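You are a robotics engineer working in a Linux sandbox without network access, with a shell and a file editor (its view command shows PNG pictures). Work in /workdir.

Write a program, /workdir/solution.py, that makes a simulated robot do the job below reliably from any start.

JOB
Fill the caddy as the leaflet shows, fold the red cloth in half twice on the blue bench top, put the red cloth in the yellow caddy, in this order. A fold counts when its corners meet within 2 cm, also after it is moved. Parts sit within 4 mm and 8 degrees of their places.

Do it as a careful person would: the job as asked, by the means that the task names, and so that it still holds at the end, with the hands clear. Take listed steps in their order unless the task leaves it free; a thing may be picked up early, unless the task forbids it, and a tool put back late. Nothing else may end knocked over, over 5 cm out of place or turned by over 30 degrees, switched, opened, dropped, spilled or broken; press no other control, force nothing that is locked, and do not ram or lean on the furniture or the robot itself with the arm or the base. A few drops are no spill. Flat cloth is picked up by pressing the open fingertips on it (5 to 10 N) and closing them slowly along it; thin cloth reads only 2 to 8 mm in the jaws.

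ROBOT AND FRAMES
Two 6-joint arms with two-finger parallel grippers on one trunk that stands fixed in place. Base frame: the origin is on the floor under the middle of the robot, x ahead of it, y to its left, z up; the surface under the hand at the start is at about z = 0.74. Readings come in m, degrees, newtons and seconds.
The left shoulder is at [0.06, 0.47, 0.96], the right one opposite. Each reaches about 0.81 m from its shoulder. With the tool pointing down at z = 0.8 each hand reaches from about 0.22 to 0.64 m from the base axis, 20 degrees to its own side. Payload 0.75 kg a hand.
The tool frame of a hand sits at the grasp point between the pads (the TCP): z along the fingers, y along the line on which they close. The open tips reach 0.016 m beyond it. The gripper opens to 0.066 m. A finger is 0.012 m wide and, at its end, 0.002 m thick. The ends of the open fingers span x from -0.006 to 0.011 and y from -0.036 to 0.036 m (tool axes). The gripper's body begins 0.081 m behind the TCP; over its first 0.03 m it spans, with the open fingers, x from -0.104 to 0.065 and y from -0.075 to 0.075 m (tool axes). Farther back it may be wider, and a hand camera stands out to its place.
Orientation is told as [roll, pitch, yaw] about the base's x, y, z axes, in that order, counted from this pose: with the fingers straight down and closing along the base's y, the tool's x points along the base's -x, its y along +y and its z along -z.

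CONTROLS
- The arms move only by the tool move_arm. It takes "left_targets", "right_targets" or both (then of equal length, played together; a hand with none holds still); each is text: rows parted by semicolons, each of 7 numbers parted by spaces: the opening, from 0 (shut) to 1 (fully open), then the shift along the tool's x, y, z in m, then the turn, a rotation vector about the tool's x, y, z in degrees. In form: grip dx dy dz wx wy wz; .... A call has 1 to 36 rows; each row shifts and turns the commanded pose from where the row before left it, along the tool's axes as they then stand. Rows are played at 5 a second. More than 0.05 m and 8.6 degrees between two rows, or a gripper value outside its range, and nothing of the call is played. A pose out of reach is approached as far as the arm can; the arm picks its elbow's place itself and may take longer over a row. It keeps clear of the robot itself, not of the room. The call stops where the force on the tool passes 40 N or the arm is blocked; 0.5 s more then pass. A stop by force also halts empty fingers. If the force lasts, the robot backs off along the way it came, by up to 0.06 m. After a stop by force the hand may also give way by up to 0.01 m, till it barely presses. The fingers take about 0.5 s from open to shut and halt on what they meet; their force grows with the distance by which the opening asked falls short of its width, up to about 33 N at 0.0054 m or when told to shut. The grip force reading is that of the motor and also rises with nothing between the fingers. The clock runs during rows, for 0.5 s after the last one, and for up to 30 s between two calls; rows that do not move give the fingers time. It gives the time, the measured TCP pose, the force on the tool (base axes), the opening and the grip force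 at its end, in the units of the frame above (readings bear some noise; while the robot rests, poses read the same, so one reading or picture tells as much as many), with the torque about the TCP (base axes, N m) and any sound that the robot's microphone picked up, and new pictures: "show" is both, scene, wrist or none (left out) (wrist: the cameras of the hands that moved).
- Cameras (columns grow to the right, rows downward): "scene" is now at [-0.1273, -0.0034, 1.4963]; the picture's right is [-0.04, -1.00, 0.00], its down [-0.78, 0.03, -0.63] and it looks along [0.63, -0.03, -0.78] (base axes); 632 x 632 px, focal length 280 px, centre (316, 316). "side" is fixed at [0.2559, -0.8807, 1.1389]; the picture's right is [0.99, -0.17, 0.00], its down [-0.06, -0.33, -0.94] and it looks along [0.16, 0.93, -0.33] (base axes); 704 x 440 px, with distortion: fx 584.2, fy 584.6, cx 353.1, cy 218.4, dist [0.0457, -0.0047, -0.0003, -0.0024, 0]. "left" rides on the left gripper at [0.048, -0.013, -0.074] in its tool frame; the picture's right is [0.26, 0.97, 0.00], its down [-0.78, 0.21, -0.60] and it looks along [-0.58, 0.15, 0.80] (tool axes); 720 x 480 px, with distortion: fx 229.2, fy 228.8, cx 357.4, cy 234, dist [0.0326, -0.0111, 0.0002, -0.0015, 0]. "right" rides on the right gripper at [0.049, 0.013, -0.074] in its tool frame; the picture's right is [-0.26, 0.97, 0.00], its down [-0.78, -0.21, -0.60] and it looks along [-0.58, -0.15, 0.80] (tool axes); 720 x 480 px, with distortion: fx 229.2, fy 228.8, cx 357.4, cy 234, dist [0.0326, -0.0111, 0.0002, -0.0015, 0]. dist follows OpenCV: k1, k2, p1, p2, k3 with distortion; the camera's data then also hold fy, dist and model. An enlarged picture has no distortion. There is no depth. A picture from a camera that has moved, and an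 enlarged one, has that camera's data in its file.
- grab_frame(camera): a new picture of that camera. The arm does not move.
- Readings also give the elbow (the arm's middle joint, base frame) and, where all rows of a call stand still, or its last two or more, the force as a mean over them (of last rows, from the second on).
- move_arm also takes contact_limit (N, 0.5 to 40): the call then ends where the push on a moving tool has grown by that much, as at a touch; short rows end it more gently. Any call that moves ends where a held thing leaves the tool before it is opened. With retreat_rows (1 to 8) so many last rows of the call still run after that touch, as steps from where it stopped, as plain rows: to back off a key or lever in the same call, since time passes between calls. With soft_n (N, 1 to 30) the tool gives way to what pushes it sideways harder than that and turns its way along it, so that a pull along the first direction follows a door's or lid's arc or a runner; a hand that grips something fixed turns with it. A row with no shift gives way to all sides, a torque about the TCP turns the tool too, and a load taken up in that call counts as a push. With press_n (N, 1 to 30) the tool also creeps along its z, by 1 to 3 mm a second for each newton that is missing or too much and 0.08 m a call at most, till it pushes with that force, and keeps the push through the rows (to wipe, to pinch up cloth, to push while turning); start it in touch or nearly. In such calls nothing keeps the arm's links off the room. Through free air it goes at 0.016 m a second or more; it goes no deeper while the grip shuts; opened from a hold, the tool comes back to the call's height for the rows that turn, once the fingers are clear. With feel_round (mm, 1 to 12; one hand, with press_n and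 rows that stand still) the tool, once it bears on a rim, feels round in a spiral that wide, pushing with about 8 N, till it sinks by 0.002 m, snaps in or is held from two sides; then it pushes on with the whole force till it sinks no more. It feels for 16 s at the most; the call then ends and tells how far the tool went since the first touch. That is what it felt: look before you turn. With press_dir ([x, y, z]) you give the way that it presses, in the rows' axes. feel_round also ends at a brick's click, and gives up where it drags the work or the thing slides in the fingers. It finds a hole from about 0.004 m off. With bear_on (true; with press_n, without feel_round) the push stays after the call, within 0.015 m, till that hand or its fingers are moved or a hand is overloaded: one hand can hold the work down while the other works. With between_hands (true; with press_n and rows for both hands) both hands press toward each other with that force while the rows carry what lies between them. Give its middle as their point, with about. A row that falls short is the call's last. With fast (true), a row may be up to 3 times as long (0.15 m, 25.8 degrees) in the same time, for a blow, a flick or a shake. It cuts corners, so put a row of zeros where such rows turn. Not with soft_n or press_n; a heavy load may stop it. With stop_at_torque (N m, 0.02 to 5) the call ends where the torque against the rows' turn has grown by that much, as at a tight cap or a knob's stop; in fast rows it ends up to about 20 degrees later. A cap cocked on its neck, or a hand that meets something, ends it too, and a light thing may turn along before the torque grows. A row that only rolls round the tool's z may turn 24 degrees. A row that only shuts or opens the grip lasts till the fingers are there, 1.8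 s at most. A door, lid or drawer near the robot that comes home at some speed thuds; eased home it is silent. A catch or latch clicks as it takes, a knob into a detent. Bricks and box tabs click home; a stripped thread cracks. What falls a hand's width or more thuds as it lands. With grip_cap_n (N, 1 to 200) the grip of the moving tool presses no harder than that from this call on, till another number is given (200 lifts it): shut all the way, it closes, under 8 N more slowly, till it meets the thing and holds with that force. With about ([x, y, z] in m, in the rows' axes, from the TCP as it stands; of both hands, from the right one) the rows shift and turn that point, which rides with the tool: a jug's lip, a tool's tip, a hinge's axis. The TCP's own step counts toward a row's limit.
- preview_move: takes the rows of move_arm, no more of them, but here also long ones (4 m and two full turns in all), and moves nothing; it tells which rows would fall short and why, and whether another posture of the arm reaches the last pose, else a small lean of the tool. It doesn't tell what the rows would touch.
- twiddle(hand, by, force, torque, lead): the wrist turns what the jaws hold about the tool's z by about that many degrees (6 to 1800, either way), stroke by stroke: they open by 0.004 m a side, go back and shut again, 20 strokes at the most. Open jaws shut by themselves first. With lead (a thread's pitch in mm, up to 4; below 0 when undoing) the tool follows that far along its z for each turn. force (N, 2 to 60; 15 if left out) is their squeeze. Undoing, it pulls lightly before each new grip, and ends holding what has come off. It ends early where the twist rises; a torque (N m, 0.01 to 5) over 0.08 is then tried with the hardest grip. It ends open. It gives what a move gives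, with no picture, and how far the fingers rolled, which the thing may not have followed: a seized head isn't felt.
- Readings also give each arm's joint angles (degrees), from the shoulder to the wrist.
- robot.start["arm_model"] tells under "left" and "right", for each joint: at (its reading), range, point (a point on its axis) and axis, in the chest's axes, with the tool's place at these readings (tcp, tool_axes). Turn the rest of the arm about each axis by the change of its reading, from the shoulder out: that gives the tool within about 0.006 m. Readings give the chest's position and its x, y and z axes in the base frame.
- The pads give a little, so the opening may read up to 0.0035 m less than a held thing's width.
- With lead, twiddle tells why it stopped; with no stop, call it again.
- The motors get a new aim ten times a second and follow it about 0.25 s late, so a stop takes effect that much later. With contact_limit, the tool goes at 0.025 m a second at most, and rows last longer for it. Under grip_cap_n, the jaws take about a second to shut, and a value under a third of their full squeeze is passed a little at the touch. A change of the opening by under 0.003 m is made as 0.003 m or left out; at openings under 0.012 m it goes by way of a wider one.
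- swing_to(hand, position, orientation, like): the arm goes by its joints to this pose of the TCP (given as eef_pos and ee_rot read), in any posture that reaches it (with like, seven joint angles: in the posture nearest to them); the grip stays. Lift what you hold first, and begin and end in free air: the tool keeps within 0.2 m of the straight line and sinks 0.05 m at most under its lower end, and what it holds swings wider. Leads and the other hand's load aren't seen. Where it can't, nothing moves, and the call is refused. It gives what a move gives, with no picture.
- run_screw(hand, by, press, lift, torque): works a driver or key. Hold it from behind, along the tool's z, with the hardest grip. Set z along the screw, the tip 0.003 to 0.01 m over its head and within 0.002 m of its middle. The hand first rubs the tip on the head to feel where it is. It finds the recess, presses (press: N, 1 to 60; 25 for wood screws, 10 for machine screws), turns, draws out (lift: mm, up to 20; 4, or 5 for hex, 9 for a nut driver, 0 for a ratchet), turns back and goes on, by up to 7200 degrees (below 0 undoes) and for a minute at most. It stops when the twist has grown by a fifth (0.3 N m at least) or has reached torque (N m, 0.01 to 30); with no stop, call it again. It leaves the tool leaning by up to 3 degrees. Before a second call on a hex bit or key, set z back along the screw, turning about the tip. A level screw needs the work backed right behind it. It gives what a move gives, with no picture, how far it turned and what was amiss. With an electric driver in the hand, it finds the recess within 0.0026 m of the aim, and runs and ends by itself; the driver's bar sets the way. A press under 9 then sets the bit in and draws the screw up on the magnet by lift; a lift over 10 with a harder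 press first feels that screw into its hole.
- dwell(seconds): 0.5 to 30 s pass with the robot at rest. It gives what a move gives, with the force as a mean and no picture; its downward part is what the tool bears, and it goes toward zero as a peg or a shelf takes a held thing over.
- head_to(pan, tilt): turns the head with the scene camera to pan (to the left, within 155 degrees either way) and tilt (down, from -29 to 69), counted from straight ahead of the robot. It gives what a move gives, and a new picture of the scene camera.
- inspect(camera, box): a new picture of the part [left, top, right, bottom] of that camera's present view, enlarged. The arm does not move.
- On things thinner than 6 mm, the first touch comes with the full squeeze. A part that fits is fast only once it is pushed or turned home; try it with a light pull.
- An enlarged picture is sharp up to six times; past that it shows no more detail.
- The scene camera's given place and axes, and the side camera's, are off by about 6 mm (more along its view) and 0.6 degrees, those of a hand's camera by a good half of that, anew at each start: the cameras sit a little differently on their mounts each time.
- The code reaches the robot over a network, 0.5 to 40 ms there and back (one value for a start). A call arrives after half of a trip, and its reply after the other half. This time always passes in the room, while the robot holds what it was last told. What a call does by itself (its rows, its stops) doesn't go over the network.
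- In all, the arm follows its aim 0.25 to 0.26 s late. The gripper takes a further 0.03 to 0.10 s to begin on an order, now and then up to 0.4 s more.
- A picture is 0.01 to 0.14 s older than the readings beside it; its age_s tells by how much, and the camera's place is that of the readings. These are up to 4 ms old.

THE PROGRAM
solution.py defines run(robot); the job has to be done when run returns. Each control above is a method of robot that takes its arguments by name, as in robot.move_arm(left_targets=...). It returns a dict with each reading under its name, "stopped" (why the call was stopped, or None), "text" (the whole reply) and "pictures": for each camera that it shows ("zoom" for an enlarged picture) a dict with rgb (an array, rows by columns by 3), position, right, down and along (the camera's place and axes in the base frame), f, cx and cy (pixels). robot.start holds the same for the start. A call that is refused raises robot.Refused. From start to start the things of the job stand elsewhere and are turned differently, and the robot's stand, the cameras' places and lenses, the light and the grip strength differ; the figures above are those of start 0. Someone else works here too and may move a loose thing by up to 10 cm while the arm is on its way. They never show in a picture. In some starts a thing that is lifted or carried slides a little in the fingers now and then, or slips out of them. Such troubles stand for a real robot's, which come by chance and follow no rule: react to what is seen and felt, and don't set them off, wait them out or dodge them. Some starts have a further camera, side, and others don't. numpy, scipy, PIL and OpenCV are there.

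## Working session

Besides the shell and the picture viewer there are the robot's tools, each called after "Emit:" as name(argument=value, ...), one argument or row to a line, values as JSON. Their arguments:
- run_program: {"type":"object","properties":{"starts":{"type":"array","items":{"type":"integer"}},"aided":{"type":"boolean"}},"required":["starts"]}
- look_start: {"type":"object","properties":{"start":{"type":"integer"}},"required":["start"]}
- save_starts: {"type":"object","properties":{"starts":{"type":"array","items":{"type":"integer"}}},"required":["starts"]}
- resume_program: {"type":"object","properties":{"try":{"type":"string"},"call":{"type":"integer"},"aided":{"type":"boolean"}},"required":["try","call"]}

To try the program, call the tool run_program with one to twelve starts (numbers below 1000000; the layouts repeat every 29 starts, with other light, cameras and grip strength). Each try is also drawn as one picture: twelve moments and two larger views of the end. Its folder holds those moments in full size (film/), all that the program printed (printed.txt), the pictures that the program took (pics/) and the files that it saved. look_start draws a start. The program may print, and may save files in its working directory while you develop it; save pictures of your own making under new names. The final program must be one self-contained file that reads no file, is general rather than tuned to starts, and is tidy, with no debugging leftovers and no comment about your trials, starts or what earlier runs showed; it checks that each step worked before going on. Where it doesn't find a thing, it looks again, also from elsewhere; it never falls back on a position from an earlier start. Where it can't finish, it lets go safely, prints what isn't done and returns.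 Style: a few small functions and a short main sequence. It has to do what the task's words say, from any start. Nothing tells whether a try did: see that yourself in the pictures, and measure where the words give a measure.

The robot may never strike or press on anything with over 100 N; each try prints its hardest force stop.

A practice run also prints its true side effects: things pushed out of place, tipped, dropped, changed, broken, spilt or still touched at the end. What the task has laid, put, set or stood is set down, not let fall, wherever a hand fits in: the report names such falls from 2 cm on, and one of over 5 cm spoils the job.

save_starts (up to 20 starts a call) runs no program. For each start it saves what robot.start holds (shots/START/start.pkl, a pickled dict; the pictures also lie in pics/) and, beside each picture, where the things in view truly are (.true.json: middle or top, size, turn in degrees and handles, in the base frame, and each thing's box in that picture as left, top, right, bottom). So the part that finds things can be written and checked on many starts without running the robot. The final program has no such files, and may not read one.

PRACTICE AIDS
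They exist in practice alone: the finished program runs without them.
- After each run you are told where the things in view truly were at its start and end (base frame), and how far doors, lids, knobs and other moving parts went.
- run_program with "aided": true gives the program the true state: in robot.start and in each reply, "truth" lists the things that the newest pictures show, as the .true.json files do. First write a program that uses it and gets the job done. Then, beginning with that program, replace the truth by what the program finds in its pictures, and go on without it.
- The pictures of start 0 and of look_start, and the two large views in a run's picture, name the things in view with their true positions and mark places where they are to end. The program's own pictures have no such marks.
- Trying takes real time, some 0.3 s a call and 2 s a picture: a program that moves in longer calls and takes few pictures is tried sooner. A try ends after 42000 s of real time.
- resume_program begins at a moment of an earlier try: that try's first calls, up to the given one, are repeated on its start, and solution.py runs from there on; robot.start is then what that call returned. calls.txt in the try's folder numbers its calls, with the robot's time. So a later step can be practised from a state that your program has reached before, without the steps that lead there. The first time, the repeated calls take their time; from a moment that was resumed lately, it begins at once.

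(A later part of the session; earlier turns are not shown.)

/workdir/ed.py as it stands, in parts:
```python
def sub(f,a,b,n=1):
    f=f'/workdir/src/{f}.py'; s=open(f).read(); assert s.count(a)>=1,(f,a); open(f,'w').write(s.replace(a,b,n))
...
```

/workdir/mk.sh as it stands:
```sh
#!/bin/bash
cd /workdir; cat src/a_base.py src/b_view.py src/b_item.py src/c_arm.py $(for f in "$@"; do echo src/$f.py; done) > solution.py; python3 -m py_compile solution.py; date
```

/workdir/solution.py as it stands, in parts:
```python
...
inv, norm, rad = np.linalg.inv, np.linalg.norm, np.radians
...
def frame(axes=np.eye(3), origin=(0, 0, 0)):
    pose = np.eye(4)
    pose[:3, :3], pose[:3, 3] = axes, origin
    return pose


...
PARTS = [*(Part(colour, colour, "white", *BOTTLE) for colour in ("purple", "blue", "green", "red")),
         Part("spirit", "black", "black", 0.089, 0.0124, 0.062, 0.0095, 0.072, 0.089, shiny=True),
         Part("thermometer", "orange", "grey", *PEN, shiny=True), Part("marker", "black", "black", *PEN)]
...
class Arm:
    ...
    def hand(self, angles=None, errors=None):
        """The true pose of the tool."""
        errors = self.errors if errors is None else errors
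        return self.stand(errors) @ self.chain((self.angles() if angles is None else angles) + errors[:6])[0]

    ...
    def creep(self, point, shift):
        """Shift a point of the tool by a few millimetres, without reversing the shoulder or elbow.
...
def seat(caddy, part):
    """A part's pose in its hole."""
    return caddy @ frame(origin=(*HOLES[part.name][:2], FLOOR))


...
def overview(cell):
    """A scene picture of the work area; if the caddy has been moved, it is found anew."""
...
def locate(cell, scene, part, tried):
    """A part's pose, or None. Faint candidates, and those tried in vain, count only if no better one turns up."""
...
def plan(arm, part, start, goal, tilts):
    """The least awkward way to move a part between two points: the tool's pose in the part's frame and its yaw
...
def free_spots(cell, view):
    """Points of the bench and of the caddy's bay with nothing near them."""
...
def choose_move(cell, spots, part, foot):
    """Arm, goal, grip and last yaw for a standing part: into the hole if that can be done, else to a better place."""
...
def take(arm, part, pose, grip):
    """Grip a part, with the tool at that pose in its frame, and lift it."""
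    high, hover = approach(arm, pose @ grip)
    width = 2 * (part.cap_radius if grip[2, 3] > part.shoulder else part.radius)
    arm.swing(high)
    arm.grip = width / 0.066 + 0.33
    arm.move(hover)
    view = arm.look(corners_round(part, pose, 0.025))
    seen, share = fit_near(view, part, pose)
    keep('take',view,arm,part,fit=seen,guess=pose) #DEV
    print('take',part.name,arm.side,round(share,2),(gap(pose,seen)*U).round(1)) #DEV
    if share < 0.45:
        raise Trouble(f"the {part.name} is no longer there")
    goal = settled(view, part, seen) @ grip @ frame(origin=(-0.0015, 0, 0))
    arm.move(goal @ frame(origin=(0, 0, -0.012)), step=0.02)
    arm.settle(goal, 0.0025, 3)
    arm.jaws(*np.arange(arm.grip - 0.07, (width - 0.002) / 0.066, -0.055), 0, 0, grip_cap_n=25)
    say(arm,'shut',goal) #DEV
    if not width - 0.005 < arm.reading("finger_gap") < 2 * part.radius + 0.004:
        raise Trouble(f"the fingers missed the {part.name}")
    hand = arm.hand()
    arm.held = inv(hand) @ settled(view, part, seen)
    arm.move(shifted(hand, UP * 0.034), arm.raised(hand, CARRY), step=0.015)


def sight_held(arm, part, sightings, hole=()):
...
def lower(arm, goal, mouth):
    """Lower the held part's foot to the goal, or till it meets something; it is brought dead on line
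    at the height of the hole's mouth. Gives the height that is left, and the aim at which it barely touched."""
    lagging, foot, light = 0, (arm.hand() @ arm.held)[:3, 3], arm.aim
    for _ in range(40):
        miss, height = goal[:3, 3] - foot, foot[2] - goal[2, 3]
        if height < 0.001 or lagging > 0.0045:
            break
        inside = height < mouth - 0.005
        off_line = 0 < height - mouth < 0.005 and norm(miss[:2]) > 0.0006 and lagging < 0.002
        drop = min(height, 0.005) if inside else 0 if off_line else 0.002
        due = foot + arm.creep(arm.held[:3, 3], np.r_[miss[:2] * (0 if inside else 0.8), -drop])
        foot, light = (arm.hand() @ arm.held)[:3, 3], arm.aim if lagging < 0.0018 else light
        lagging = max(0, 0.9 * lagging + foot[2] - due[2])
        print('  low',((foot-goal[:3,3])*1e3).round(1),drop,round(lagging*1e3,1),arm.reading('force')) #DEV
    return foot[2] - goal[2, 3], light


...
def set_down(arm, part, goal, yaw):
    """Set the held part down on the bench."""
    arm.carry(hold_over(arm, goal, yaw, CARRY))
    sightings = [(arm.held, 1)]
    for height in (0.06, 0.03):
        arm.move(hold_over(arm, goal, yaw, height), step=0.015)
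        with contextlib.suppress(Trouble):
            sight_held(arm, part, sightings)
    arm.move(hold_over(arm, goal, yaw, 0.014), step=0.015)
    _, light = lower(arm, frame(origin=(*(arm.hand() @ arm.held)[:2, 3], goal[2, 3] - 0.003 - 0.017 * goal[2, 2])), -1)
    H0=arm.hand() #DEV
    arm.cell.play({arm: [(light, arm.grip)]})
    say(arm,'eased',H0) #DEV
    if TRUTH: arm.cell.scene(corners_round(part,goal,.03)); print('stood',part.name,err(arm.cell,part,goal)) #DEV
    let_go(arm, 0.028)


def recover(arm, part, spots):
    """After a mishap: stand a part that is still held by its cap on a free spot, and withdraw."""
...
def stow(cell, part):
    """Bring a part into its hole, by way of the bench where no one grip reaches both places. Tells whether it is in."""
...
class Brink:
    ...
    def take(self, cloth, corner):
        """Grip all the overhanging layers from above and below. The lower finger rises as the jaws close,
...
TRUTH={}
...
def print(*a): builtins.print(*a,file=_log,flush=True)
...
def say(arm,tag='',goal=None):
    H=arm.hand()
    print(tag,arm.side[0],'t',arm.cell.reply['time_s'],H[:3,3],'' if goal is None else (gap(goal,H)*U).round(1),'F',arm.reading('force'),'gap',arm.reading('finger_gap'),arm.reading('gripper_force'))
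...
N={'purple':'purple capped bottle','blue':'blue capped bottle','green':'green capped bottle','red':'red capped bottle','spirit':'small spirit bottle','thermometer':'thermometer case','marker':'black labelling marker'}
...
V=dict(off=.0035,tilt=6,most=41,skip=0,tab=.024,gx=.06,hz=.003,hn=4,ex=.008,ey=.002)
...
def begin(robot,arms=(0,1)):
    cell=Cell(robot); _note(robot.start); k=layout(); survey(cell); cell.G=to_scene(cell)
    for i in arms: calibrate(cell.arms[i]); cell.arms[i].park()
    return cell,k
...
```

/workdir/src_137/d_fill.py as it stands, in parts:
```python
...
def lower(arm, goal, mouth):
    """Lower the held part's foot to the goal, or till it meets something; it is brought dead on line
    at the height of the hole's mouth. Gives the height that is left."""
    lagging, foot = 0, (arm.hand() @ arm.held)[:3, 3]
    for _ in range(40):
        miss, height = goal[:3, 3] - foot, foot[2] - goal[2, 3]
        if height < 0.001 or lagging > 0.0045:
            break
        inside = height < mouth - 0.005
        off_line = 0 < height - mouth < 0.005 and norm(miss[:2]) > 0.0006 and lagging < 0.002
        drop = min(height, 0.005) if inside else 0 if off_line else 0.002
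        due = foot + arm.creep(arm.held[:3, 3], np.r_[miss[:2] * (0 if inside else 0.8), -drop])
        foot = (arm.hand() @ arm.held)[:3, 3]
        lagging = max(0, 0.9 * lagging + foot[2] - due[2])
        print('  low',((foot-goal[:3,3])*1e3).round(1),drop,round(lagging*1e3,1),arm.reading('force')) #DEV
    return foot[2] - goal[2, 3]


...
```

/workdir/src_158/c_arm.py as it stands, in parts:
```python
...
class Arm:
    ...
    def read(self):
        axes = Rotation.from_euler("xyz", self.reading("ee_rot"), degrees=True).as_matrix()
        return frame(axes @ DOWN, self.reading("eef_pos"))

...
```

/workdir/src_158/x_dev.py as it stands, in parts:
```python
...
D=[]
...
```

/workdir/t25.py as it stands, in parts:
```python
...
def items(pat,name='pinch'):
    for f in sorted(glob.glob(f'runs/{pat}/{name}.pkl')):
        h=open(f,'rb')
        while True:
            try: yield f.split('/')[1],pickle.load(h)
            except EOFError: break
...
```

```bash
cd /workdir && cat src/m1.py; cat ed.py; cat t120.py; python3 t120.py 158 160 2>&1 | tail -30 | cut -c1-260
```

```text
_creep=Arm.creep
def probe(arm,part,tag):
    H=arm.hand(); v=arm.look(); eye,_,met=fit_caddy(v,arm.cell.caddy,(0.005,0.03),(8,5,3,3)); Y=frame(turn(UP*(heading(H[:,1])-np.pi/2)))[:3,:3]
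    pose,sh=fit_part(v,part,H@arm.held,(.003,.003,.004,.02,.02)); T=eye@inv(v.pose); t=TRUTH[N[part.name]]
    print('  P',tag,met.sum(),'hand off',((T@H-H)[:3,3]@Y*1e3).round(1),(gap(H,T@H)[3:]@Y*57.3).round(1),'est tilt',((H@arm.held)[:3,2]@Y*57.3).round(1)[:2],'fit',(pose[:3,2]@Y*57.3).round(1)[:2],'vis',((T@pose)[:3,2]@Y*57.3).round(1)[:2],'footz',round(((H@arm.held)[2,3]-BENCH)*1e3,1),t['tilt'],t['centre'])
def creep(self,p,s):
    r=_creep(self,p,s); probe(self,PARTS[6],'c'); return r
Arm.creep=creep
@guarded
def run(robot):
    cell,k=begin(robot); part=PARTS[6]
    view=overview(cell); pose=locate(cell,view,part,[]); spots=free_spots(cell,view)
    arm,goal,grip,yaw=choose_move(cell,spots,part,pose[:3,3]); print('plan',k,arm.side,goal[:3,3],np.degrees([np.arccos(-grip[2,2]),yaw]))
    take(arm,part,pose,grip)
    global let_go
    lg=let_go
    def let_go(arm,room):
        probe(arm,part,'eased'); arm.jaws(*np.minimum((np.r_[0.003, 0.007, room] + arm.reading("finger_gap")) / 0.066, 1))
        for i in range(4): probe(arm,part,'open')
        lg(arm,.008)
    set_down(arm,part,goal,yaw)
def sub(f,a,b,n=1):
    f=f'/workdir/src/{f}.py'; s=open(f).read(); assert s.count(a)>=1,(f,a); open(f,'w').write(s.replace(a,b,n))
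def cut(f,a,b,new):
    f=f'/workdir/src/{f}.py'; s=open(f).read(); i=s.index(a); j=s.index(b,i+1) if b else len(s); open(f,'w').write(s[:i]+new+s[j:])
import glob,re,collections
n=collections.Counter(); lay=collections.defaultdict(list)
for r in range(118,158):
  for d in sorted(glob.glob(f'runs/{r}_*')):
    try: L=open(d+'/log.txt').read().split('\n')
    except: continue
    if not any(l.startswith('loc purple') for l in L): continue
    n['tries']+=1; seq=collections.defaultdict(str); part=None
    for i,l in enumerate(L):
        if l.startswith('SAVE fill'): break
        if l.startswith('loc '): part=l.split()[1]
        if l.startswith('plan '):
            g=[float(x) for x in re.search(r'\[(.*?)\]',l)[1].split()]; t=float(re.findall(r'\[(.*?)\]',l)[1].split()[0])
            seq[part]+=' '+l.split()[1][0]+str(int(t))+('L' if 'LYING' in l else '')
        if l.startswith('eased') and part: seq[part]+='s'
        if l.startswith('left ') and part: seq[part]+='i'
        if part and l.startswith('STOP') and 'left the tool' in l: seq[part]+='!'
        elif part and 'trying again' in l and 'left the tool' not in l: seq[part]+='?'
    k=int(d.split('start')[1])%29
    ok=any(l.startswith('SAVE fill') for l in L); n['ok']+=ok
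    lay[k].append(f"{d[5:].replace('_start','/')}{'' if ok else ' FAIL'}:"+','.join(f"{p[:2]}{s}" for p,s in seq.items() if not re.fullmatch(r' r\d+i',s)))
for k in sorted(lay): print(k,len(lay[k]),' | '.join(x for x in lay[k] if not x.endswith(':') or 'FAIL' in x))
print(n)
0 7 121/203:th r42 r0i,ma l34 r0i | 130/0 FAIL:pu r60L? r60L? r60L r0i,sp l46? l56? l56? | 132/0 FAIL:pu r90L r70L r0i,sp? r90L r70L r0i | 137/261:th r46 r0i,ma l42 r0i | 144/290:th r40s r0i,ma l36s r0i | 150/319:th r50s r15i,ma l38s r0i | 154/348:th r48s r15i
1 5 121/204:th l46 r0i,ma l38 r0i | 137/262:th l38 r0i,ma l34 r0i | 144/291:th r48s r10i,ma l40s r0i | 150/320:th r46s r5i,ma l40s r0ii | 157/349:th r40s r0i,ma l34s r0i
2 4 144/292:sp r0iiii | 150/321 FAIL:th r20!???????
3 4 137/264:th l46 r0i,ma l32 r0i | 145/293:th l48s r0i,ma l34s r0i | 150/322:th l46s r0i,ma l32s r0i | 157/351:th l46s r0i,ma l32s r0ii
4 12 134/236:pu l16 r0i,th l16 r0i,ma l10 r0i | 151/33:pu l44s r0i,th l46s r0i,ma l46s r0i | 151/4:pu l10s r0i,th l20s r0i,ma l14s r0i | 151/62:pu l32s r0i,th l44s r0i,ma l44s r0i | 151/91:pu l16s r0i,th l22s r0i,ma l18s r0i | 153/120:pu l42s r0i,th l34s r0i,m
5 5 137/266:re r20ii,th r20iiii,ma r20ii | 138/266:th r20ii | 145/295:th r20ii
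6 5 121/209:ma r40 r0i | 137/267:th r32 r0i,ma r44 r0ii | 145/296:ma r40s r0i | 150/325:th r32s r0i,ma r44s r0i | 157/354:th r32s r0i,ma r44s r0i
7 4 145/297:sp r0! r90L! r90Ls r60Ls r0i,th r20ii
8 8 130/8 FAIL: | 133/8 FAIL:pu r60L r0i,ma r0?? r90L? r90L? | 134/240:th l38 r0ii,ma l32 r0i | 136/240:th l40 r0i,ma l32 r0i | 137/269:sp r0ii,th l44 r0i,ma l36 r0i | 145/298:th l42s r0i,ma l36s r0i | 150/327:th l40s r0i,ma l34s r0i | 157/356:th l42s r0i,ma l
9 6 121/212:ma r34 r0i | 134/241:ma r34 r0i | 137/270:ma r34 r0i | 145/299:ma r40s r0i | 150/328:ma r38s r0i | 157/357:ma r30iii
10 7 121/213:th r44 r0i,ma l40 r0i | 134/242:th r44 r0i,ma l34 r0i | 137/271 FAIL:th r44 r60L? r70L? r70L? r60L? r60L?,ma l38 r0i | 138/271 FAIL:th r44? r60L? r90L? r70L? r60L? r60L? r60L?,ma l38s r0i | 145/300:th r44s r0i,ma l42s r0i | 150/329:th r42s r0i,ma 
11 8 121/214:th r44 r0i,ma l38 r0i | 134/243:th r42 r0i,ma l40 r0i | 136/243:th r42 r0i,ma l40 r0i | 137/272:sp r0iiii? r0i,th r44 r0i,ma l40 r0i | 138/272:th r42s r0i,ma l38s r0i | 145/301:th r38s r0i,ma l40s r0i | 150/330:th r38s r0i,ma l40s r0i | 157/359:th
12 8 130/12 FAIL:pu r0? r0? r0? r0? r0? r0? r0?,sp r90L? | 133/12 FAIL:pu r90L r60L r0i | 137/273:th r25iiii,ma r30ii
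13 5 121/216:th l44 r15i,ma l36 r5i | 134/245:th l50 r15i,ma l40 r10i | 138/274:th l52s r10i,ma l40s r5i | 145/303:th l46s r10ii,ma l38s r5ii | 153/332:th l48s r15i,ma l40s r10i
14 5 121/188:ma r38 r0i | 134/246:ma r36 r0i | 138/275:ma r34s r0i | 145/304:ma r34s r0i | 153/333:ma r38s r0i
15 4 134/247:ma r36 r0i | 138/276:ma r36s r0i | 145/305:ma r34s r0i | 153/334:ma r36s r0i
16 3 
17 3 134/249:th l44 r0i,ma l34 r0i | 138/278:th l42s r0i,ma l30s r0i | 153/336:th l42s r0i,ma l32s r0i
18 3 134/250:th l42 r0! r0i,ma l32 r0i | 138/279 FAIL:th l36s r0ii,ma l30s l46? | 153/337:th l34s r0i,ma l26s r0i
19 3 136/251:ma r38 r0i | 138/280:ma r40s r0i
20 4 121/223:th r36 r0! r0i,ma r46 r0i | 136/252:th r32 r0i,ma r40 r0i | 144/281 FAIL:re r0? r0i,th r34s????????,ma r42s r0i | 154/339:th r38s r0i,ma r46s r0i
21 4 121/224:ma r20ii | 144/282:pu r0! r0i
22 4 121/225:th r34 r0i,ma r38 r0i | 136/254:th r38 r0i,ma r44 r0i | 144/283:th r34s r0ii,ma r40s r0i | 154/341:th r38! r34s r0i,ma r44s r0i
23 3 136/255:th r36 r0i,ma r40 r5i | 144/284:th r36s r0i,ma r42s r10i | 154/342:ma r34s r0i
24 3 136/256:th r46 r0i,ma l36 r0i | 144/285:th r46s r0ii,ma l34s r0i | 154/343:th r46! r42s r0i,ma l36s r0i
25 3 136/257:th r38 r0i,ma l36 r0i | 144/286:th r44s r0i,ma l34s r0i | 154/344:th r38s r0i,ma l38s r0i
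26 4 136/258:th r40 r15iiii,ma l42 r20i | 138/258:th r40s r15i,ma l42s r20i | 144/287:bl r0ii,th r38s r10i,ma l40s r20i | 154/345 FAIL:sp r20! r20i,th r40! r40! r44?,ma l38s r20i
27 4 121/201:th l44 r0i,ma l36 r0i | 136/259:th l38 r0i,ma l30 r0i | 144/288:th l46s r0iiii,ma l38s r0i | 154/346:th l44s r0i,ma l32s r0i
28 4 144/289:th r10i r0i r0iii | 150/318:re r0! r90Ls r60Ls r0i
Counter({'tries': 142, 'ok': 130})
```

```bash
cd /workdir && python3 - <<'E'
from ed import *
sub('d_fill','''Gives the height that is left, and the aim at which it barely touched."""
    lagging, foot, light = 0, (arm.hand() @ arm.held)[:3, 3], arm.aim
''','''Gives the height that is left, and the aim and the pose of the first touch."""
    lagging, foot, touch = 0, (arm.hand() @ arm.held)[:3, 3], (arm.aim, arm.hand())
''')
sub('d_fill','''        foot, light = (arm.hand() @ arm.held)[:3, 3], arm.aim if lagging < 0.0018 else light
        lagging = max(0, 0.9 * lagging + foot[2] - due[2])
''','''        foot = (arm.hand() @ arm.held)[:3, 3]
        lagging = max(0, 0.9 * lagging + foot[2] - due[2])
''')
sub('d_fill','''        due = foot + arm.creep(arm.held[:3, 3], np.r_[miss[:2] * (0 if inside else 0.8), -drop])
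''','''        hand = arm.hand()
        due = foot + arm.creep(arm.held[:3, 3], np.r_[miss[:2] * (0 if inside else 0.8), -drop])
        if lagging < 0.0018:
            touch = arm.aim, hand
''')
sub('d_fill','return foot[2] - goal[2, 3], light','return foot[2] - goal[2, 3], touch')
sub('d_fill','    _, light = lower(arm, frame(','    _, (light, plumb) = lower(arm, frame(')
sub('d_fill','''    say(arm,'eased',H0) #DEV
''','''    say(arm,'eased',plumb) #DEV
    for _ in range(3):                  # the touch pushes the hand aside, which leans the part
        if V.get('plain'): break #DEV
        astray = np.r_[(plumb - arm.hand())[:2, 3], 0]
        if norm(astray) > 0.001:
            arm.creep(np.zeros(3), astray)
            say(arm,'plumb',plumb) #DEV
''')
E
cat > src/o1.py <<'E'
@guarded
def run(robot):
    cell,k=begin(robot); rng=np.random.default_rng(k)
    for part in PARTS[5:]:
        view=overview(cell); pose=locate(cell,view,part,[]); spots=free_spots(cell,view)
        arm,goal,grip,yaw=choose_move(cell,spots,part,pose[:3,3]); tilt=np.degrees(np.arccos(-grip[2,2])); first=goal[:3,3]
        if np.allclose(goal,seat(cell.caddy,part)): continue
        for rep in range(8):
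            V['plain']=rep%4==3
            print('plan',arm.side,goal[:3,3],np.degrees([np.arccos(-grip[2,2]),yaw]).round(),'PLAIN'*V['plain'])
            try:
                take(arm,part,pose,grip); set_down(arm,part,goal,yaw)
            except Trouble as t:
                print('TROUBLE',t); recover(arm,part,spots)
            view=overview(cell); print('after',TRUTH[N[part.name]]['tilt'])
            if TRUTH[N[part.name]]['tilt']>20: break
            pose=locate(cell,view,part,[])
            near=spots[norm(spots-first,axis=1)<.045]
            for s in rng.permutation(near):
                way=plan(arm,part,pose[:3,3],s,[tilt])
                if way: goal=frame(origin=s); grip,yaw=way; break
        V['plain']=0
        print('stow',stow(cell,part))
E
./mk.sh d_fill e_haul f_fold x_dev x_dev2 g_main o1; grep -n "^def run" solution.py
```

```text
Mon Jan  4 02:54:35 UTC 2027
2133:def run(robot):
2156:def run(robot):
```

Emit:
run_program(
  starts=[372,361,279,281,348,349,351,354,356,359,332,336],
  aided=true,
)

```text
start 372: the program ran to its end; ended at 642 s after 581 calls; force stops 0; side effects: none; picture: runs/161_start372/film.png
truly, at the start (base frame, m): red capped bottle middle [0.28, -0.271, 0.782], turned 38.0 degrees; green capped bottle middle [0.263, -0.107, 0.782], turned -157.0 degrees; blue capped bottle middle [0.361, -0.404, 0.782], turned 89.0 degrees; purple capped bottle middle [0.434, -0.023, 0.782], turned 118.0 degrees; small spirit bottle middle [0.528, -0.03, 0.785], turned 12.0 degrees; thermometer case middle [0.597, 0.017, 0.807], turned -102.0 degrees; black labelling marker middle [0.607, 0.064, 0.807], turned -102.0 degrees; red cloth middle [0.386, 0.219, 0.741], its own corners [[0.214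, 0.403, 0.741], [0.25, 0.022, 0.742], [0.548, 0.041, 0.741], [0.513, 0.421, 0.741]], 100% lying open; blue bench top top [0.56, 0.105, 0.74], turned -90.0 degrees; yellow caddy top [0.51, -0.223, 0.745], turned 166.0 degrees; yellow caddy middle [0.483, -0.216, 0.757], turned 166.0 degrees; pen stand middle [0.602, 0.04, 0.755], turned -102.0 degrees
truly, at the end (base frame, m): red capped bottle middle [0.28, -0.271, 0.782], turned 38.0 degrees; green capped bottle middle [0.263, -0.107, 0.782], turned -157.0 degrees; blue capped bottle middle [0.361, -0.404, 0.782], turned 89.0 degrees; purple capped bottle middle [0.434, -0.023, 0.782], turned 118.0 degrees; small spirit bottle middle [0.528, -0.03, 0.785], turned 12.0 degrees; thermometer case middle [0.376, -0.301, 0.807], turned -150.0 degrees; black labelling marker middle [0.342, -0.293, 0.808], turned -154.0 degrees; red cloth middle [0.386, 0.219, 0.741], its own corners [[0.214, 0.403, 0.741], [0.25, 0.022, 0.742], [0.548, 0.041, 0.741], [0.513, 0.421, 0.741]], 100% lying open; blue bench top top [0.56, 0.105, 0.74], turned -90.0 degrees; yellow caddy top [0.51, -0.223, 0.745], turned 166.0 degrees; blue cool pack middle [0.31, -0.905, 0.748], turned -6.0 degrees

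start 361: the program ran to its end; ended at 690 s after 621 calls; force stops 0; side effects: none; picture: runs/161_start361/film.png
truly, at the start (base frame, m): red capped bottle middle [0.283, -0.189, 0.782], turned -89.0 degrees; green capped bottle middle [0.312, -0.008, 0.782], turned -150.0 degrees; blue capped bottle middle [0.361, -0.354, 0.782], turned -113.0 degrees; purple capped bottle middle [0.32, -0.129, 0.782], turned 176.0 degrees; small spirit bottle middle [0.489, 0.019, 0.785], turned 104.0 degrees; thermometer case middle [0.65, 0.046, 0.807], turned -92.0 degrees; black labelling marker middle [0.651, 0.094, 0.807], turned -92.0 degrees; red cloth middle [0.447, 0.284, 0.741], its own corners [[0.285, 0.476, 0.741], [0.302, 0.094, 0.742], [0.6, 0.098, 0.741], [0.583, 0.479, 0.741]], 100% lying open; blue bench top top [0.61, 0.155, 0.74], turned -90.0 degrees; yellow caddy top [0.505, -0.122, 0.745], turned -90.0 degrees; yellow caddy middle [0.505, -0.15, 0.757], turned -90.0 degrees; pen stand middle [0.651, 0.07, 0.755], turned -92.0 degrees
truly, at the end (base frame, m): red capped bottle middle [0.283, -0.189, 0.782], turned -89.0 degrees; green capped bottle middle [0.312, -0.008, 0.782], turned -150.0 degrees; blue capped bottle middle [0.361, -0.354, 0.782], turned -113.0 degrees; purple capped bottle middle [0.32, -0.129, 0.782], turned 176.0 degrees; small spirit bottle middle [0.489, 0.019, 0.785], turned 104.0 degrees; thermometer case middle [0.614, -0.232, 0.807], turned -157.0 degrees; black labelling marker middle [0.613, -0.268, 0.808], turned -147.0 degrees; red cloth middle [0.447, 0.284, 0.741], its own corners [[0.285, 0.476, 0.741], [0.302, 0.094, 0.742], [0.6, 0.098, 0.741], [0.583, 0.479, 0.741]], 100% lying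 open; blue bench top top [0.61, 0.155, 0.74], turned -90.0 degrees; yellow caddy top [0.505, -0.122, 0.745], turned -90.0 degrees; blue cool pack middle [0.36, -0.855, 0.748], turned -6.0 degrees

start 279: the program ran to its end; ended at 662 s after 589 calls; force stops 0; side effects: none; picture: runs/161_start279/film.png
truly, at the start (base frame, m): red capped bottle middle [0.262, -0.442, 0.782], turned -156.0 degrees; green capped bottle middle [0.267, -0.274, 0.782], turned 77.0 degrees; blue capped bottle middle [0.276, -0.057, 0.782], turned 17.0 degrees; purple capped bottle middle [0.418, -0.019, 0.782], turned -122.0 degrees; small spirit bottle middle [0.265, -0.355, 0.785], turned -49.0 degrees; thermometer case middle [0.607, 0.036, 0.807], turned -89.0 degrees; black labelling marker middle [0.605, 0.084, 0.807], turned -89.0 degrees; red cloth middle [0.407, 0.264, 0.741], its own corners [[0.26, 0.468, 0.741], [0.247, 0.086, 0.742], [0.545, 0.067, 0.741], [0.558, 0.448, 0.741]], 100% lying open; blue bench top top [0.56, 0.105, 0.74], turned -90.0 degrees; yellow caddy top [0.531, -0.277, 0.745], turned 139.0 degrees; yellow caddy middle [0.51, -0.259, 0.757], turned 139.0 degrees
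truly, at the end (base frame, m): red capped bottle middle [0.262, -0.442, 0.782], turned -156.0 degrees; green capped bottle middle [0.267, -0.274, 0.782], turned 77.0 degrees; blue capped bottle middle [0.276, -0.057, 0.782], turned 17.0 degrees; purple capped bottle middle [0.418, -0.019, 0.782], turned -122.0 degrees; small spirit bottle middle [0.265, -0.355, 0.785], turned -49.0 degrees; thermometer case middle [0.376, -0.288, 0.807], turned -136.0 degrees; black labelling marker middle [0.35, -0.266, 0.807], turned -128.0 degrees; red cloth middle [0.407, 0.264, 0.741], its own corners [[0.26, 0.468, 0.741], [0.247, 0.086, 0.742], [0.545, 0.067, 0.741], [0.558, 0.448, 0.741]], 100% lying open; blue bench top top [0.56, 0.105, 0.74], turned -90.0 degrees; yellow caddy top [0.531, -0.277, 0.745], turned 139.0 degrees; blue cool pack middle [0.31, -0.905, 0.748], turned -6.0 degrees

start 281: the program ran to its end; ended at 623 s after 591 calls; force stops 0; side effects: none; picture: runs/161_start281/film.png
truly, at the start (base frame, m): red capped bottle middle [0.25, -0.37, 0.782], turned -162.0 degrees; green capped bottle middle [0.357, -0.086, 0.782], turned -113.0 degrees; blue capped bottle middle [0.317, -0.362, 0.782], turned -67.0 degrees; purple capped bottle middle [0.346, -0.226, 0.782], turned -123.0 degrees; small spirit bottle middle [0.342, -0.148, 0.785], turned -35.0 degrees; thermometer case middle [0.61, -0.069, 0.807], turned -84.0 degrees; black labelling marker middle [0.606, -0.021, 0.807], turned -84.0 degrees; red cloth middle [0.397, 0.171, 0.741], its own corners [[0.242, 0.369, 0.741], [0.245, -0.014, 0.742], [0.543, -0.021, 0.741], [0.541, 0.361, 0.741]], 100% lying open; blue bench top top [0.56, 0.055, 0.74], turned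 -90.0 degrees; yellow caddy top [0.567, -0.257, 0.745], turned 178.0 degrees; yellow caddy middle [0.539, -0.256, 0.757], turned 178.0 degrees; pen stand middle [0.608, -0.045, 0.755], turned -84.0 degrees
truly, at the end (base frame, m): red capped bottle middle [0.25, -0.37, 0.782], turned -162.0 degrees; green capped bottle middle [0.357, -0.086, 0.782], turned -113.0 degrees; blue capped bottle middle [0.317, -0.362, 0.782], turned -67.0 degrees; purple capped bottle middle [0.346, -0.226, 0.782], turned -123.0 degrees; small spirit bottle middle [0.342, -0.148, 0.785], turned -35.0 degrees; thermometer case middle [0.452, -0.361, 0.807], turned -103.0 degrees; black labelling marker middle [0.417, -0.36, 0.808], turned -59.0 degrees; red cloth middle [0.397, 0.171, 0.741], its own corners [[0.242, 0.369, 0.741], [0.245, -0.014, 0.742], [0.543, -0.021, 0.741], [0.541, 0.361, 0.741]], 100% lying open; blue bench top top [0.56, 0.055, 0.74], turned -90.0 degrees; yellow caddy top [0.567, -0.257, 0.745], turned 178.0 degrees

start 348: the program ran to its end; ended at 634 s after 600 calls; force stops 0; side effects: none; picture: runs/161_start348/film.png
truly, at the start (base frame, m): red capped bottle middle [0.466, -0.406, 0.782], turned 95.0 degrees; green capped bottle middle [0.276, -0.023, 0.782], turned 20.0 degrees; blue capped bottle middle [0.278, -0.134, 0.782], turned -75.0 degrees; purple capped bottle middle [0.255, -0.233, 0.782], turned -173.0 degrees; small spirit bottle middle [0.432, -0.023, 0.785], turned -126.0 degrees; thermometer case middle [0.602, 0.0, 0.807], turned -98.0 degrees; black labelling marker middle [0.609, 0.048, 0.807], turned -98.0 degrees; red cloth middle [0.384, 0.258, 0.741], its own corners [[0.206, 0.435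, 0.741], [0.256, 0.056, 0.742], [0.553, 0.086, 0.741], [0.503, 0.464, 0.741]], 100% lying open; blue bench top top [0.56, 0.105, 0.74], turned -90.0 degrees; yellow caddy top [0.455, -0.172, 0.745], turned -90.0 degrees; yellow caddy middle [0.455, -0.2, 0.757], turned -90.0 degrees; pen stand middle [0.606, 0.024, 0.755], turned -98.0 degrees
truly, at the end (base frame, m): red capped bottle middle [0.466, -0.406, 0.782], turned 95.0 degrees; green capped bottle middle [0.276, -0.023, 0.782], turned 20.0 degrees; blue capped bottle middle [0.278, -0.134, 0.782], turned -75.0 degrees; purple capped bottle middle [0.255, -0.233, 0.782], turned -173.0 degrees; small spirit bottle middle [0.432, -0.023, 0.785], turned -126.0 degrees; thermometer case middle [0.564, -0.283, 0.807], turned -119.0 degrees; black labelling marker middle [0.563, -0.318, 0.808], turned -126.0 degrees; red cloth middle [0.384, 0.258, 0.741], its own corners [[0.206, 0.435, 0.741], [0.256, 0.056, 0.742], [0.553, 0.086, 0.741], [0.503, 0.464, 0.741]], 100% lying open; blue bench top top [0.56, 0.105, 0.74], turned -90.0 degrees; yellow caddy top [0.455, -0.172, 0.745], turned -90.0 degrees; blue cool pack middle [0.31, -0.905, 0.748], turned -6.0 degrees

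start 349: the program ran to its end; ended at 674 s after 627 calls; force stops 0; side effects: none; picture: runs/161_start349/film.png
truly, at the start (base frame, m): red capped bottle middle [0.308, -0.314, 0.782], turned -110.0 degrees; green capped bottle middle [0.263, -0.097, 0.782], turned -115.0 degrees; blue capped bottle middle [0.271, -0.213, 0.782], turned -103.0 degrees; purple capped bottle middle [0.295, -0.425, 0.782], turned 11.0 degrees; small spirit bottle middle [0.258, -0.034, 0.785], turned 154.0 degrees; thermometer case middle [0.597, 0.004, 0.807], turned -104.0 degrees; black labelling marker middle [0.609, 0.05, 0.807], turned -104.0 degrees; red cloth middle [0.398, 0.266, 0.741], its own corners [[0.214, 0.437, 0.741], [0.277, 0.059, 0.742], [0.573, 0.1, 0.741], [0.51, 0.477, 0.741]], 100% lying open; blue bench top top [0.56, 0.105, 0.74], turned -90.0 degrees; yellow caddy top [0.537, -0.219, 0.745], turned -163.0 degrees; yellow caddy middle [0.51, -0.227, 0.757], turned -163.0 degrees; pen stand middle [0.603, 0.027, 0.755], turned -104.0 degrees
truly, at the end (base frame, m): red capped bottle middle [0.308, -0.314, 0.782], turned -110.0 degrees; green capped bottle middle [0.263, -0.097, 0.782], turned -115.0 degrees; blue capped bottle middle [0.271, -0.213, 0.782], turned -103.0 degrees; purple capped bottle middle [0.295, -0.425, 0.782], turned 11.0 degrees; small spirit bottle middle [0.258, -0.034, 0.785], turned 154.0 degrees; thermometer case middle [0.464, -0.356, 0.807], turned -39.0 degrees; black labelling marker middle [0.43, -0.367, 0.808], turned -154.0 degrees; red cloth middle [0.398, 0.266, 0.741], its own corners [[0.214, 0.437, 0.741], [0.277, 0.059, 0.742], [0.573, 0.1, 0.741], [0.51, 0.477, 0.741]], 100%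 lying open; blue bench top top [0.56, 0.105, 0.74], turned -90.0 degrees; yellow caddy top [0.537, -0.219, 0.745], turned -163.0 degrees; blue cool pack middle [0.31, -0.905, 0.748], turned -6.0 degrees

start 351: the program ran to its end; ended at 641 s after 596 calls; force stops 0; side effects: none; picture: runs/161_start351/film.png
truly, at the start (base frame, m): red capped bottle middle [0.372, -0.017, 0.782], turned 168.0 degrees; green capped bottle middle [0.303, -0.345, 0.782], turned -119.0 degrees; blue capped bottle middle [0.289, -0.28, 0.782], turned -164.0 degrees; purple capped bottle middle [0.263, -0.203, 0.782], turned 40.0 degrees; small spirit bottle middle [0.327, -0.192, 0.785], turned 102.0 degrees; thermometer case middle [0.637, 0.043, 0.807], turned -56.0 degrees; black labelling marker middle [0.61, 0.083, 0.807], turned -56.0 degrees; red cloth middle [0.385, 0.236, 0.741], its own corners [[0.221, 0.427, 0.741], [0.241, 0.045, 0.742], [0.539, 0.051, 0.741], [0.52, 0.432, 0.741]], 100% lying open; blue bench top top [0.56, 0.105, 0.74], turned -90.0 degrees; yellow caddy top [0.55, -0.272, 0.745], turned 125.0 degrees; yellow caddy middle [0.534, -0.249, 0.757], turned 125.0 degrees; pen stand middle [0.624, 0.063, 0.755], turned -56.0 degrees; leaflet middle [0.785, 0.183, 0.873], turned -90.0 degrees
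truly, at the end (base frame, m): red capped bottle middle [0.372, -0.017, 0.782], turned 168.0 degrees; green capped bottle middle [0.303, -0.345, 0.782], turned -119.0 degrees; blue capped bottle middle [0.289, -0.28, 0.782], turned -164.0 degrees; purple capped bottle middle [0.263, -0.203, 0.782], turned 40.0 degrees; small spirit bottle middle [0.327, -0.192, 0.785], turned 102.0 degrees; thermometer case middle [0.397, -0.245, 0.807], turned -82.0 degrees; black labelling marker middle [0.377, -0.216, 0.808], turned -82.0 degrees; red cloth middle [0.385, 0.236, 0.741], its own corners [[0.221, 0.427, 0.741], [0.241, 0.045, 0.742], [0.539, 0.051, 0.741], [0.52, 0.432, 0.741]], 100% lying open; blue bench top top [0.56, 0.105, 0.74], turned -90.0 degrees; yellow caddy top [0.55, -0.272, 0.745], turned 125.0 degrees; blue cool pack middle [0.31, -0.905, 0.748], turned -6.0 degrees

start 354: the program ran to its end; ended at 650 s after 591 calls; force stops 0; side effects: none; picture: runs/161_start354/film.png
truly, at the start (base frame, m): red capped bottle middle [0.347, -0.332, 0.782], turned 48.0 degrees; green capped bottle middle [0.399, -0.254, 0.782], turned -22.0 degrees; blue capped bottle middle [0.354, -0.482, 0.782], turned -89.0 degrees; purple capped bottle middle [0.318, -0.593, 0.782], turned -29.0 degrees; small spirit bottle middle [0.311, -0.209, 0.785], turned -120.0 degrees; thermometer case middle [0.661, -0.174, 0.807], turned -106.0 degrees; black labelling marker middle [0.674, -0.128, 0.807], turned -106.0 degrees; red cloth middle [0.455, 0.02, 0.741], its own corners [[0.285, 0.205, 0.741], [0.318, -0.176, 0.742], [0.616, -0.159, 0.741], [0.583, 0.221, 0.741]], 100% lying open; blue bench top top [0.61, -0.095, 0.74], turned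 -90.0 degrees; yellow caddy top [0.574, -0.518, 0.745], turned 119.0 degrees; yellow caddy middle [0.56, -0.494, 0.757], turned 119.0 degrees; pen stand middle [0.667, -0.151, 0.755], turned -106.0 degrees
truly, at the end (base frame, m): red capped bottle middle [0.347, -0.332, 0.782], turned 48.0 degrees; green capped bottle middle [0.399, -0.254, 0.782], turned -22.0 degrees; blue capped bottle middle [0.354, -0.482, 0.782], turned -89.0 degrees; purple capped bottle middle [0.318, -0.593, 0.782], turned -29.0 degrees; small spirit bottle middle [0.311, -0.209, 0.785], turned -120.0 degrees; thermometer case middle [0.424, -0.474, 0.807], turned -138.0 degrees; black labelling marker middle [0.407, -0.445, 0.808], turned -23.0 degrees; red cloth middle [0.455, 0.02, 0.741], its own corners [[0.285, 0.205, 0.741], [0.318, -0.176, 0.742], [0.616, -0.159, 0.741], [0.583, 0.221, 0.741]], 100% lying open; blue bench top top [0.61, -0.095, 0.74], turned -90.0 degrees; yellow caddy top [0.574, -0.518, 0.745], turned 119.0 degrees

start 356: the program ran to its end; ended at 631 s after 590 calls; force stops 0; side effects: none; picture: runs/161_start356/film.png
truly, at the start (base frame, m): red capped bottle middle [0.301, -0.214, 0.782], turned -134.0 degrees; green capped bottle middle [0.348, 0.022, 0.782], turned -23.0 degrees; blue capped bottle middle [0.331, -0.366, 0.782], turned 43.0 degrees; purple capped bottle middle [0.292, -0.295, 0.782], turned -166.0 degrees; small spirit bottle middle [0.321, -0.09, 0.785], turned 96.0 degrees; thermometer case middle [0.649, 0.074, 0.807], turned -92.0 degrees; black labelling marker middle [0.65, 0.122, 0.807], turned -92.0 degrees; red cloth middle [0.459, 0.298, 0.741], its own corners [[0.291, 0.485,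 0.741], [0.32, 0.103, 0.742], [0.618, 0.117, 0.741], [0.589, 0.498, 0.741]], 100% lying open; blue bench top top [0.61, 0.155, 0.74], turned -90.0 degrees; yellow caddy top [0.575, -0.189, 0.745], turned -130.0 degrees; yellow caddy middle [0.557, -0.21, 0.757], turned -130.0 degrees
truly, at the end (base frame, m): red capped bottle middle [0.301, -0.214, 0.782], turned -134.0 degrees; green capped bottle middle [0.348, 0.022, 0.782], turned -23.0 degrees; blue capped bottle middle [0.331, -0.366, 0.782], turned 43.0 degrees; purple capped bottle middle [0.292, -0.295, 0.782], turned -166.0 degrees; small spirit bottle middle [0.321, -0.09, 0.785], turned 96.0 degrees; thermometer case middle [0.586, -0.344, 0.807], turned -110.0 degrees; black labelling marker middle [0.564, -0.37, 0.808], turned -151.0 degrees; red cloth middle [0.459, 0.298, 0.741], its own corners [[0.291, 0.485, 0.741], [0.32, 0.103, 0.742], [0.618, 0.117, 0.741], [0.589, 0.498, 0.741]], 100% lying open; blue bench top top [0.61, 0.155, 0.74], turned -90.0 degrees; yellow caddy top [0.575, -0.189, 0.745], turned -130.0 degrees; blue cool pack middle [0.36, -0.855, 0.748], turned -6.0 degrees

start 359: the program ran to its end; ended at 36 s after 28 calls; force stops 0; side effects: none; picture: runs/161_start359/film.png
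truly, at the start (base frame, m): red capped bottle middle [0.441, -0.057, 0.782], turned 107.0 degrees; green capped bottle middle [0.527, -0.088, 0.782], turned 82.0 degrees; blue capped bottle middle [0.258, -0.264, 0.782], turned -56.0 degrees; purple capped bottle middle [0.278, -0.095, 0.782], turned -170.0 degrees; small spirit bottle middle [0.366, -0.072, 0.785], turned -2.0 degrees; thermometer case middle [0.599, -0.009, 0.807], turned -98.0 degrees; black labelling marker middle [0.605, 0.039, 0.807], turned -98.0 degrees; red cloth middle [0.384, 0.208, 0.741], its own corners [[0.218, 0.397, 0.741], [0.242, 0.015, 0.742], [0.54, 0.025, 0.741], [0.517, 0.406, 0.741]], 100% lying open; blue bench top top [0.56, 0.105, 0.74], turned -90.0 degrees; yellow caddy top [0.48, -0.325, 0.745], turned 110.0 degrees; yellow caddy middle [0.471, -0.299, 0.757], turned 110.0 degrees; pen stand middle [0.602, 0.015, 0.755], turned -98.0 degrees
truly, at the end (base frame, m): red capped bottle middle [0.441, -0.057, 0.782], turned 107.0 degrees; green capped bottle middle [0.527, -0.088, 0.782], turned 82.0 degrees; blue capped bottle middle [0.258, -0.264, 0.782], turned -56.0 degrees; purple capped bottle middle [0.278, -0.095, 0.782], turned -170.0 degrees; small spirit bottle middle [0.366, -0.072, 0.785], turned -2.0 degrees; thermometer case middle [0.599, -0.009, 0.807], turned -98.0 degrees; black labelling marker middle [0.605, 0.039, 0.807], turned -98.0 degrees; red cloth middle [0.384, 0.208, 0.741], its own corners [[0.218, 0.397, 0.741], [0.242, 0.015, 0.742], [0.54, 0.025, 0.741], [0.517, 0.406, 0.741]], 100% lying open; blue bench top top [0.56, 0.105, 0.74], turned -90.0 degrees; yellow caddy top [0.48, -0.325, 0.745], turned 110.0 degrees; blue cool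 pack middle [0.31, -0.905, 0.748], turned -6.0 degrees

start 332: the program ran to its end; ended at 688 s after 636 calls; force stops 0; side effects: none; picture: runs/161_start332/film.png
truly, at the start (base frame, m): red capped bottle middle [0.283, -0.189, 0.782], turned -89.0 degrees; green capped bottle middle [0.312, -0.008, 0.782], turned -150.0 degrees; blue capped bottle middle [0.361, -0.354, 0.782], turned -113.0 degrees; purple capped bottle middle [0.32, -0.129, 0.782], turned 176.0 degrees; small spirit bottle middle [0.489, 0.019, 0.785], turned 104.0 degrees; thermometer case middle [0.65, 0.046, 0.807], turned -92.0 degrees; black labelling marker middle [0.651, 0.094, 0.807], turned -92.0 degrees; red cloth middle [0.447, 0.284, 0.741], its own corners [[0.285, 0.476, 0.741], [0.302, 0.094, 0.742], [0.6, 0.098, 0.741], [0.583, 0.479, 0.741]], 100% lying open; blue bench top top [0.61, 0.155, 0.74], turned -90.0 degrees; yellow caddy top [0.505, -0.122, 0.745], turned -90.0 degrees; yellow caddy middle [0.505, -0.15, 0.757], turned -90.0 degrees; pen stand middle [0.651, 0.07, 0.755], turned -92.0 degrees
truly, at the end (base frame, m): red capped bottle middle [0.283, -0.189, 0.782], turned -89.0 degrees; green capped bottle middle [0.312, -0.008, 0.782], turned -150.0 degrees; blue capped bottle middle [0.361, -0.354, 0.782], turned -113.0 degrees; purple capped bottle middle [0.32, -0.129, 0.782], turned 176.0 degrees; small spirit bottle middle [0.489, 0.019, 0.785], turned 104.0 degrees; thermometer case middle [0.433, -0.055, 0.765], turned -170.0 degrees; black labelling marker middle [0.614, -0.268, 0.808], turned -152.0 degrees; red cloth middle [0.447, 0.284, 0.741], its own corners [[0.285, 0.476, 0.741], [0.302, 0.094, 0.742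], [0.6, 0.098, 0.741], [0.583, 0.479, 0.741]], 100% lying open; blue bench top top [0.61, 0.155, 0.74], turned -90.0 degrees; yellow caddy top [0.505, -0.122, 0.745], turned -90.0 degrees; blue cool pack middle [0.36, -0.855, 0.748], turned -6.0 degrees

start 336: the program ran to its end; ended at 644 s after 597 calls; force stops 0; side effects: none; picture: runs/161_start336/film.png
truly, at the start (base frame, m): red capped bottle middle [0.284, -0.278, 0.782], turned 172.0 degrees; green capped bottle middle [0.231, 0.011, 0.782], turned -156.0 degrees; blue capped bottle middle [0.329, -0.41, 0.782], turned 44.0 degrees; purple capped bottle middle [0.265, -0.171, 0.782], turned 130.0 degrees; small spirit bottle middle [0.48, -0.023, 0.785], turned 166.0 degrees; thermometer case middle [0.608, 0.017, 0.807], turned -90.0 degrees; black labelling marker middle [0.608, 0.065, 0.807], turned -90.0 degrees; red cloth middle [0.415, 0.232, 0.741], its own corners [[0.245, 0.417, 0.741], [0.277, 0.036, 0.742], [0.576, 0.052, 0.741], [0.544, 0.433, 0.741]], 100% lying open; blue bench top top [0.56, 0.105, 0.74], turned -90.0 degrees; yellow caddy top [0.455, -0.172, 0.745], turned -90.0 degrees; yellow caddy middle [0.455, -0.2, 0.757], turned -90.0 degrees; pen stand middle [0.608, 0.041, 0.755], turned -90.0 degrees
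truly, at the end (base frame, m): red capped bottle middle [0.284, -0.278, 0.782], turned 172.0 degrees; green capped bottle middle [0.231, 0.011, 0.782], turned -156.0 degrees; blue capped bottle middle [0.329, -0.41, 0.782], turned 44.0 degrees; purple capped bottle middle [0.265, -0.171, 0.782], turned 130.0 degrees; small spirit bottle middle [0.48, -0.023, 0.785], turned 166.0 degrees; thermometer case middle [0.563, -0.283, 0.807], turned -171.0 degrees; black labelling marker middle [0.564, -0.317, 0.807], turned -133.0 degrees; red cloth middle [0.415, 0.232, 0.741], its own corners [[0.245, 0.417, 0.741], [0.277, 0.036, 0.742], [0.576, 0.052, 0.741], [0.544, 0.433, 0.741]], 100% lying open; blue bench top top [0.56, 0.105, 0.74], turned -90.0 degrees; yellow caddy top [0.455, -0.172, 0.745], turned -90.0 degrees; blue cool pack middle [0.31, -0.905, 0.748], turned -6.0 degrees
```

```bash
cd /workdir && cat > t127.py <<'E'
import glob,re,sys,collections,numpy as np
H=collections.defaultdict(collections.Counter); D=collections.defaultdict(list)
for r in sys.argv[1:]:
  for d in sorted(glob.glob(f'runs/{r}_*')):
    L=open(d+'/log.txt').read().split('\n')
    for i,l in enumerate(L):
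        if l.startswith('plan'): plan=l; i0=i
        if l.startswith(('eased','plumb')): 
            e=np.array(re.findall(r'\[(.*?)\]',l)[1].split(),float)
            if l[0]=='e': e0=e
        if l.startswith('stood'):
            t=int(l.split()[-1][:-1]); k='PLAIN' in plan; H[k][t]+=1; D[k].append((np.hypot(*e0[:2]),np.hypot(*e[:2]),t))
        if l.startswith('after') and int(l.split()[1])>20: print(d,plan,*['\n   '+m[:150] for m in L[i0+1:i+1] if not m.startswith('  low') or L.index(m,i0)>i-16])
        if l.startswith('TROUBLE'): print(d,l[:100])
for k in H: print(k,sorted(H[k].items()),np.mean(D[k],0).round(2),np.corrcoef(np.array(D[k]).T)[2].round(2))
E
python3 t127.py 161; tail -5 runs/161_start359/log.txt; grep -v "^  low\|^cand.* 0\.[0-3]" runs/161_start332/log.txt | grep -A25 "^after [5-9][0-9]" | cut -c1-200
```

```text
runs/161_start332 plan left [ 0.426 -0.118  0.745] [ 48. 300.] PLAIN 
   take thermometer left 0.84 [-4.   4.   1.2  0.   0.1  0. ] 
   shut l t 146.9 [ 0.433 -0.092  0.863] [ 1.8 -1.7  2.  -0.5 -0.6 -0.1] F [-8.3, 11.3, 1.0] gap 0.0147 24.5 
   held 1 0.8 0.75 [-1.4 -0.5 -1.1  0.9  1.9 -0. ] [-0.8 -1.1 -0.9  0.4  1.4  0. ] foot [91.3 -2.6 75.2] cap [3.4 0.2 2.7] 
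   held 2 0.75 0.76 [ 0.7 -0.6  0.1 -0.3 -0.3 -0. ] [-1.4  1.4  0.1  0.5  0.6 -0. ] foot [90.7 -2.3 75.9] cap [3.4 0.1 2.7] 
     low [ 0.4 -0.6 32.8] 0.002 1.5 [1.7, -4.6, 3.3] 
     low [ 0.7  0.  30.1] 0.002 1.0 [2.8, -4.2, 3.9] 
     low [ 0.5 -0.2 27.6] 0.002 0.5 [2.8, -3.8, 3.9] 
     low [ 0.5  0.3 25.6] 0.002 0.7 [1.6, -5.0, 4.1] 
     low [-0.1  1.6 23.1] 0.002 0.1 [1.7, -0.6, 3.3] 
     low [-0.1  2.1 20.4] 0.002 0.0 [-3.5, 6.5, 4.0] 
     low [ 0.9 -1.4 21.2] 0.002 1.9 [1.6, -4.1, 2.9] 
     low [ 0.7 -1.3 20.1] 0.002 3.4 [-1.1, 3.2, 5.0] 
     low [ 0.7 -1.3 20.1] 0.002 5.8 [-5.8, 11.1, 6.6] 
   eased l t 163.4 [ 0.425 -0.119  0.863] [-0.3 -1.9 -0.3 -0.7 -0.5 -0.6] F [-8.0, 12.5, 2.9] gap 0.0147 25.1 
   stood thermometer (array([-3. ,  4. , -0.5]), -155, 3) 
   opened l t 164.8 [ 0.425 -0.119  0.862] [ 0.2  0.3 -1.4  0.1  0.1  0.1] F [-4.8, 8.0, 2.3] gap 0.0426 0.1 
   over 242 0.3 
   after 77
runs/161_start351 TROUBLE stopped in row 5 (left hand): the held thing left the tool; the commanded pose is now the me
False [(0, 35), (1, 82), (2, 7), (3, 3), (4, 1)] [1.42 0.74 0.85] [0.21 0.13 1.  ]
True [(0, 10), (1, 22), (2, 8), (3, 3)] [1.26 1.26 1.09] [0.25 0.25 1.  ]
                      ~~~~~~~~~~~^^^^^^^^^^^^^^^^^^^^^^^^^^^^
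  File "solution.py", line 1128, in choose_move
    raise Trouble(f"no arm can move the {part.name}")
<run_path>.Trouble: no arm can move the thermometer

after 77
over 241 0.4
loc thermometer [ 0.465 -0.108  0.749] (array([  9. ,   3.5, -16.3]), 10, 77)
no arm can pick up the fallen thermometer; trying again
over 243 0.5
loc thermometer [ 0.466 -0.107  0.749] (array([  9.5,   4.8, -16.3]), 11, 77)
no arm can pick up the fallen thermometer; trying again
over 249 0.5
loc thermometer [ 0.468 -0.115  0.749] (array([ 14.2,  -2.1, -16.3]), 8, 77)
no arm can pick up the fallen thermometer; trying again
over 240 0.4
loc thermometer [ 0.531 -0.011  0.749] (array([ 34.6,  39.2, -16.3]), 83, 77)
no arm can pick up the fallen thermometer; trying again
over 243 0.5
stow False
over 245 0.5
plan left [ 0.34 -0.06  0.74] [ 38. 300.] 
take marker left 0.7 [-11.6  -6.5   3.7  -3.4   2.1   0. ]
shut l t 385.9 [0.653 0.1   0.859] [ 0.2 -2.2 -0.5 -0.1 -0.1 -0.3] F [-0.5, 0.4, 2.1] gap 0.0147 24.4
held 2 0.8 0.84 [ 0.3 -6.9  0.4 -2.5  0.1  0. ] [ 0.6 -7.   0.6 -2.8 -0.5 -0.1] foot [69.4 -4.  90.5] cap [ 0.9  0.4 -0.5]
held 0 0.87 0.85 [ 0.1 -0.   0.3 -0.4 -0.8  0. ] [ 0.1 -0.   0.3 -0.3 -0.7 -0. ] foot [69.1 -4.  90.3] cap [ 2.   0.3 -1.7]
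eased l t 404.0 [ 0.34  -0.063  0.856] [-1.1 -0.9 -3.4 -0.1  0.1  0.1] F [0.5, 1.6, 2.6] gap 0.0147 24.5
plumb l t 404.7 [ 0.34  -0.062  0.855] [-0.9 -0.2 -3.8  0.1  0.4  0.4] F [-3.0, 5.7, 2.8] gap 0.0147 24.4
stood marker (array([-3.4,  2.3, -0.5]), -158, 1)
opened l t 406.1 [ 0.341 -0.06   0.854] [ 0.6  1.9 -1.4  0.7 -0.  -0.1] F [0.1, 1.7, 2.3] gap 0.0427 0.1
over 238 0.3
```

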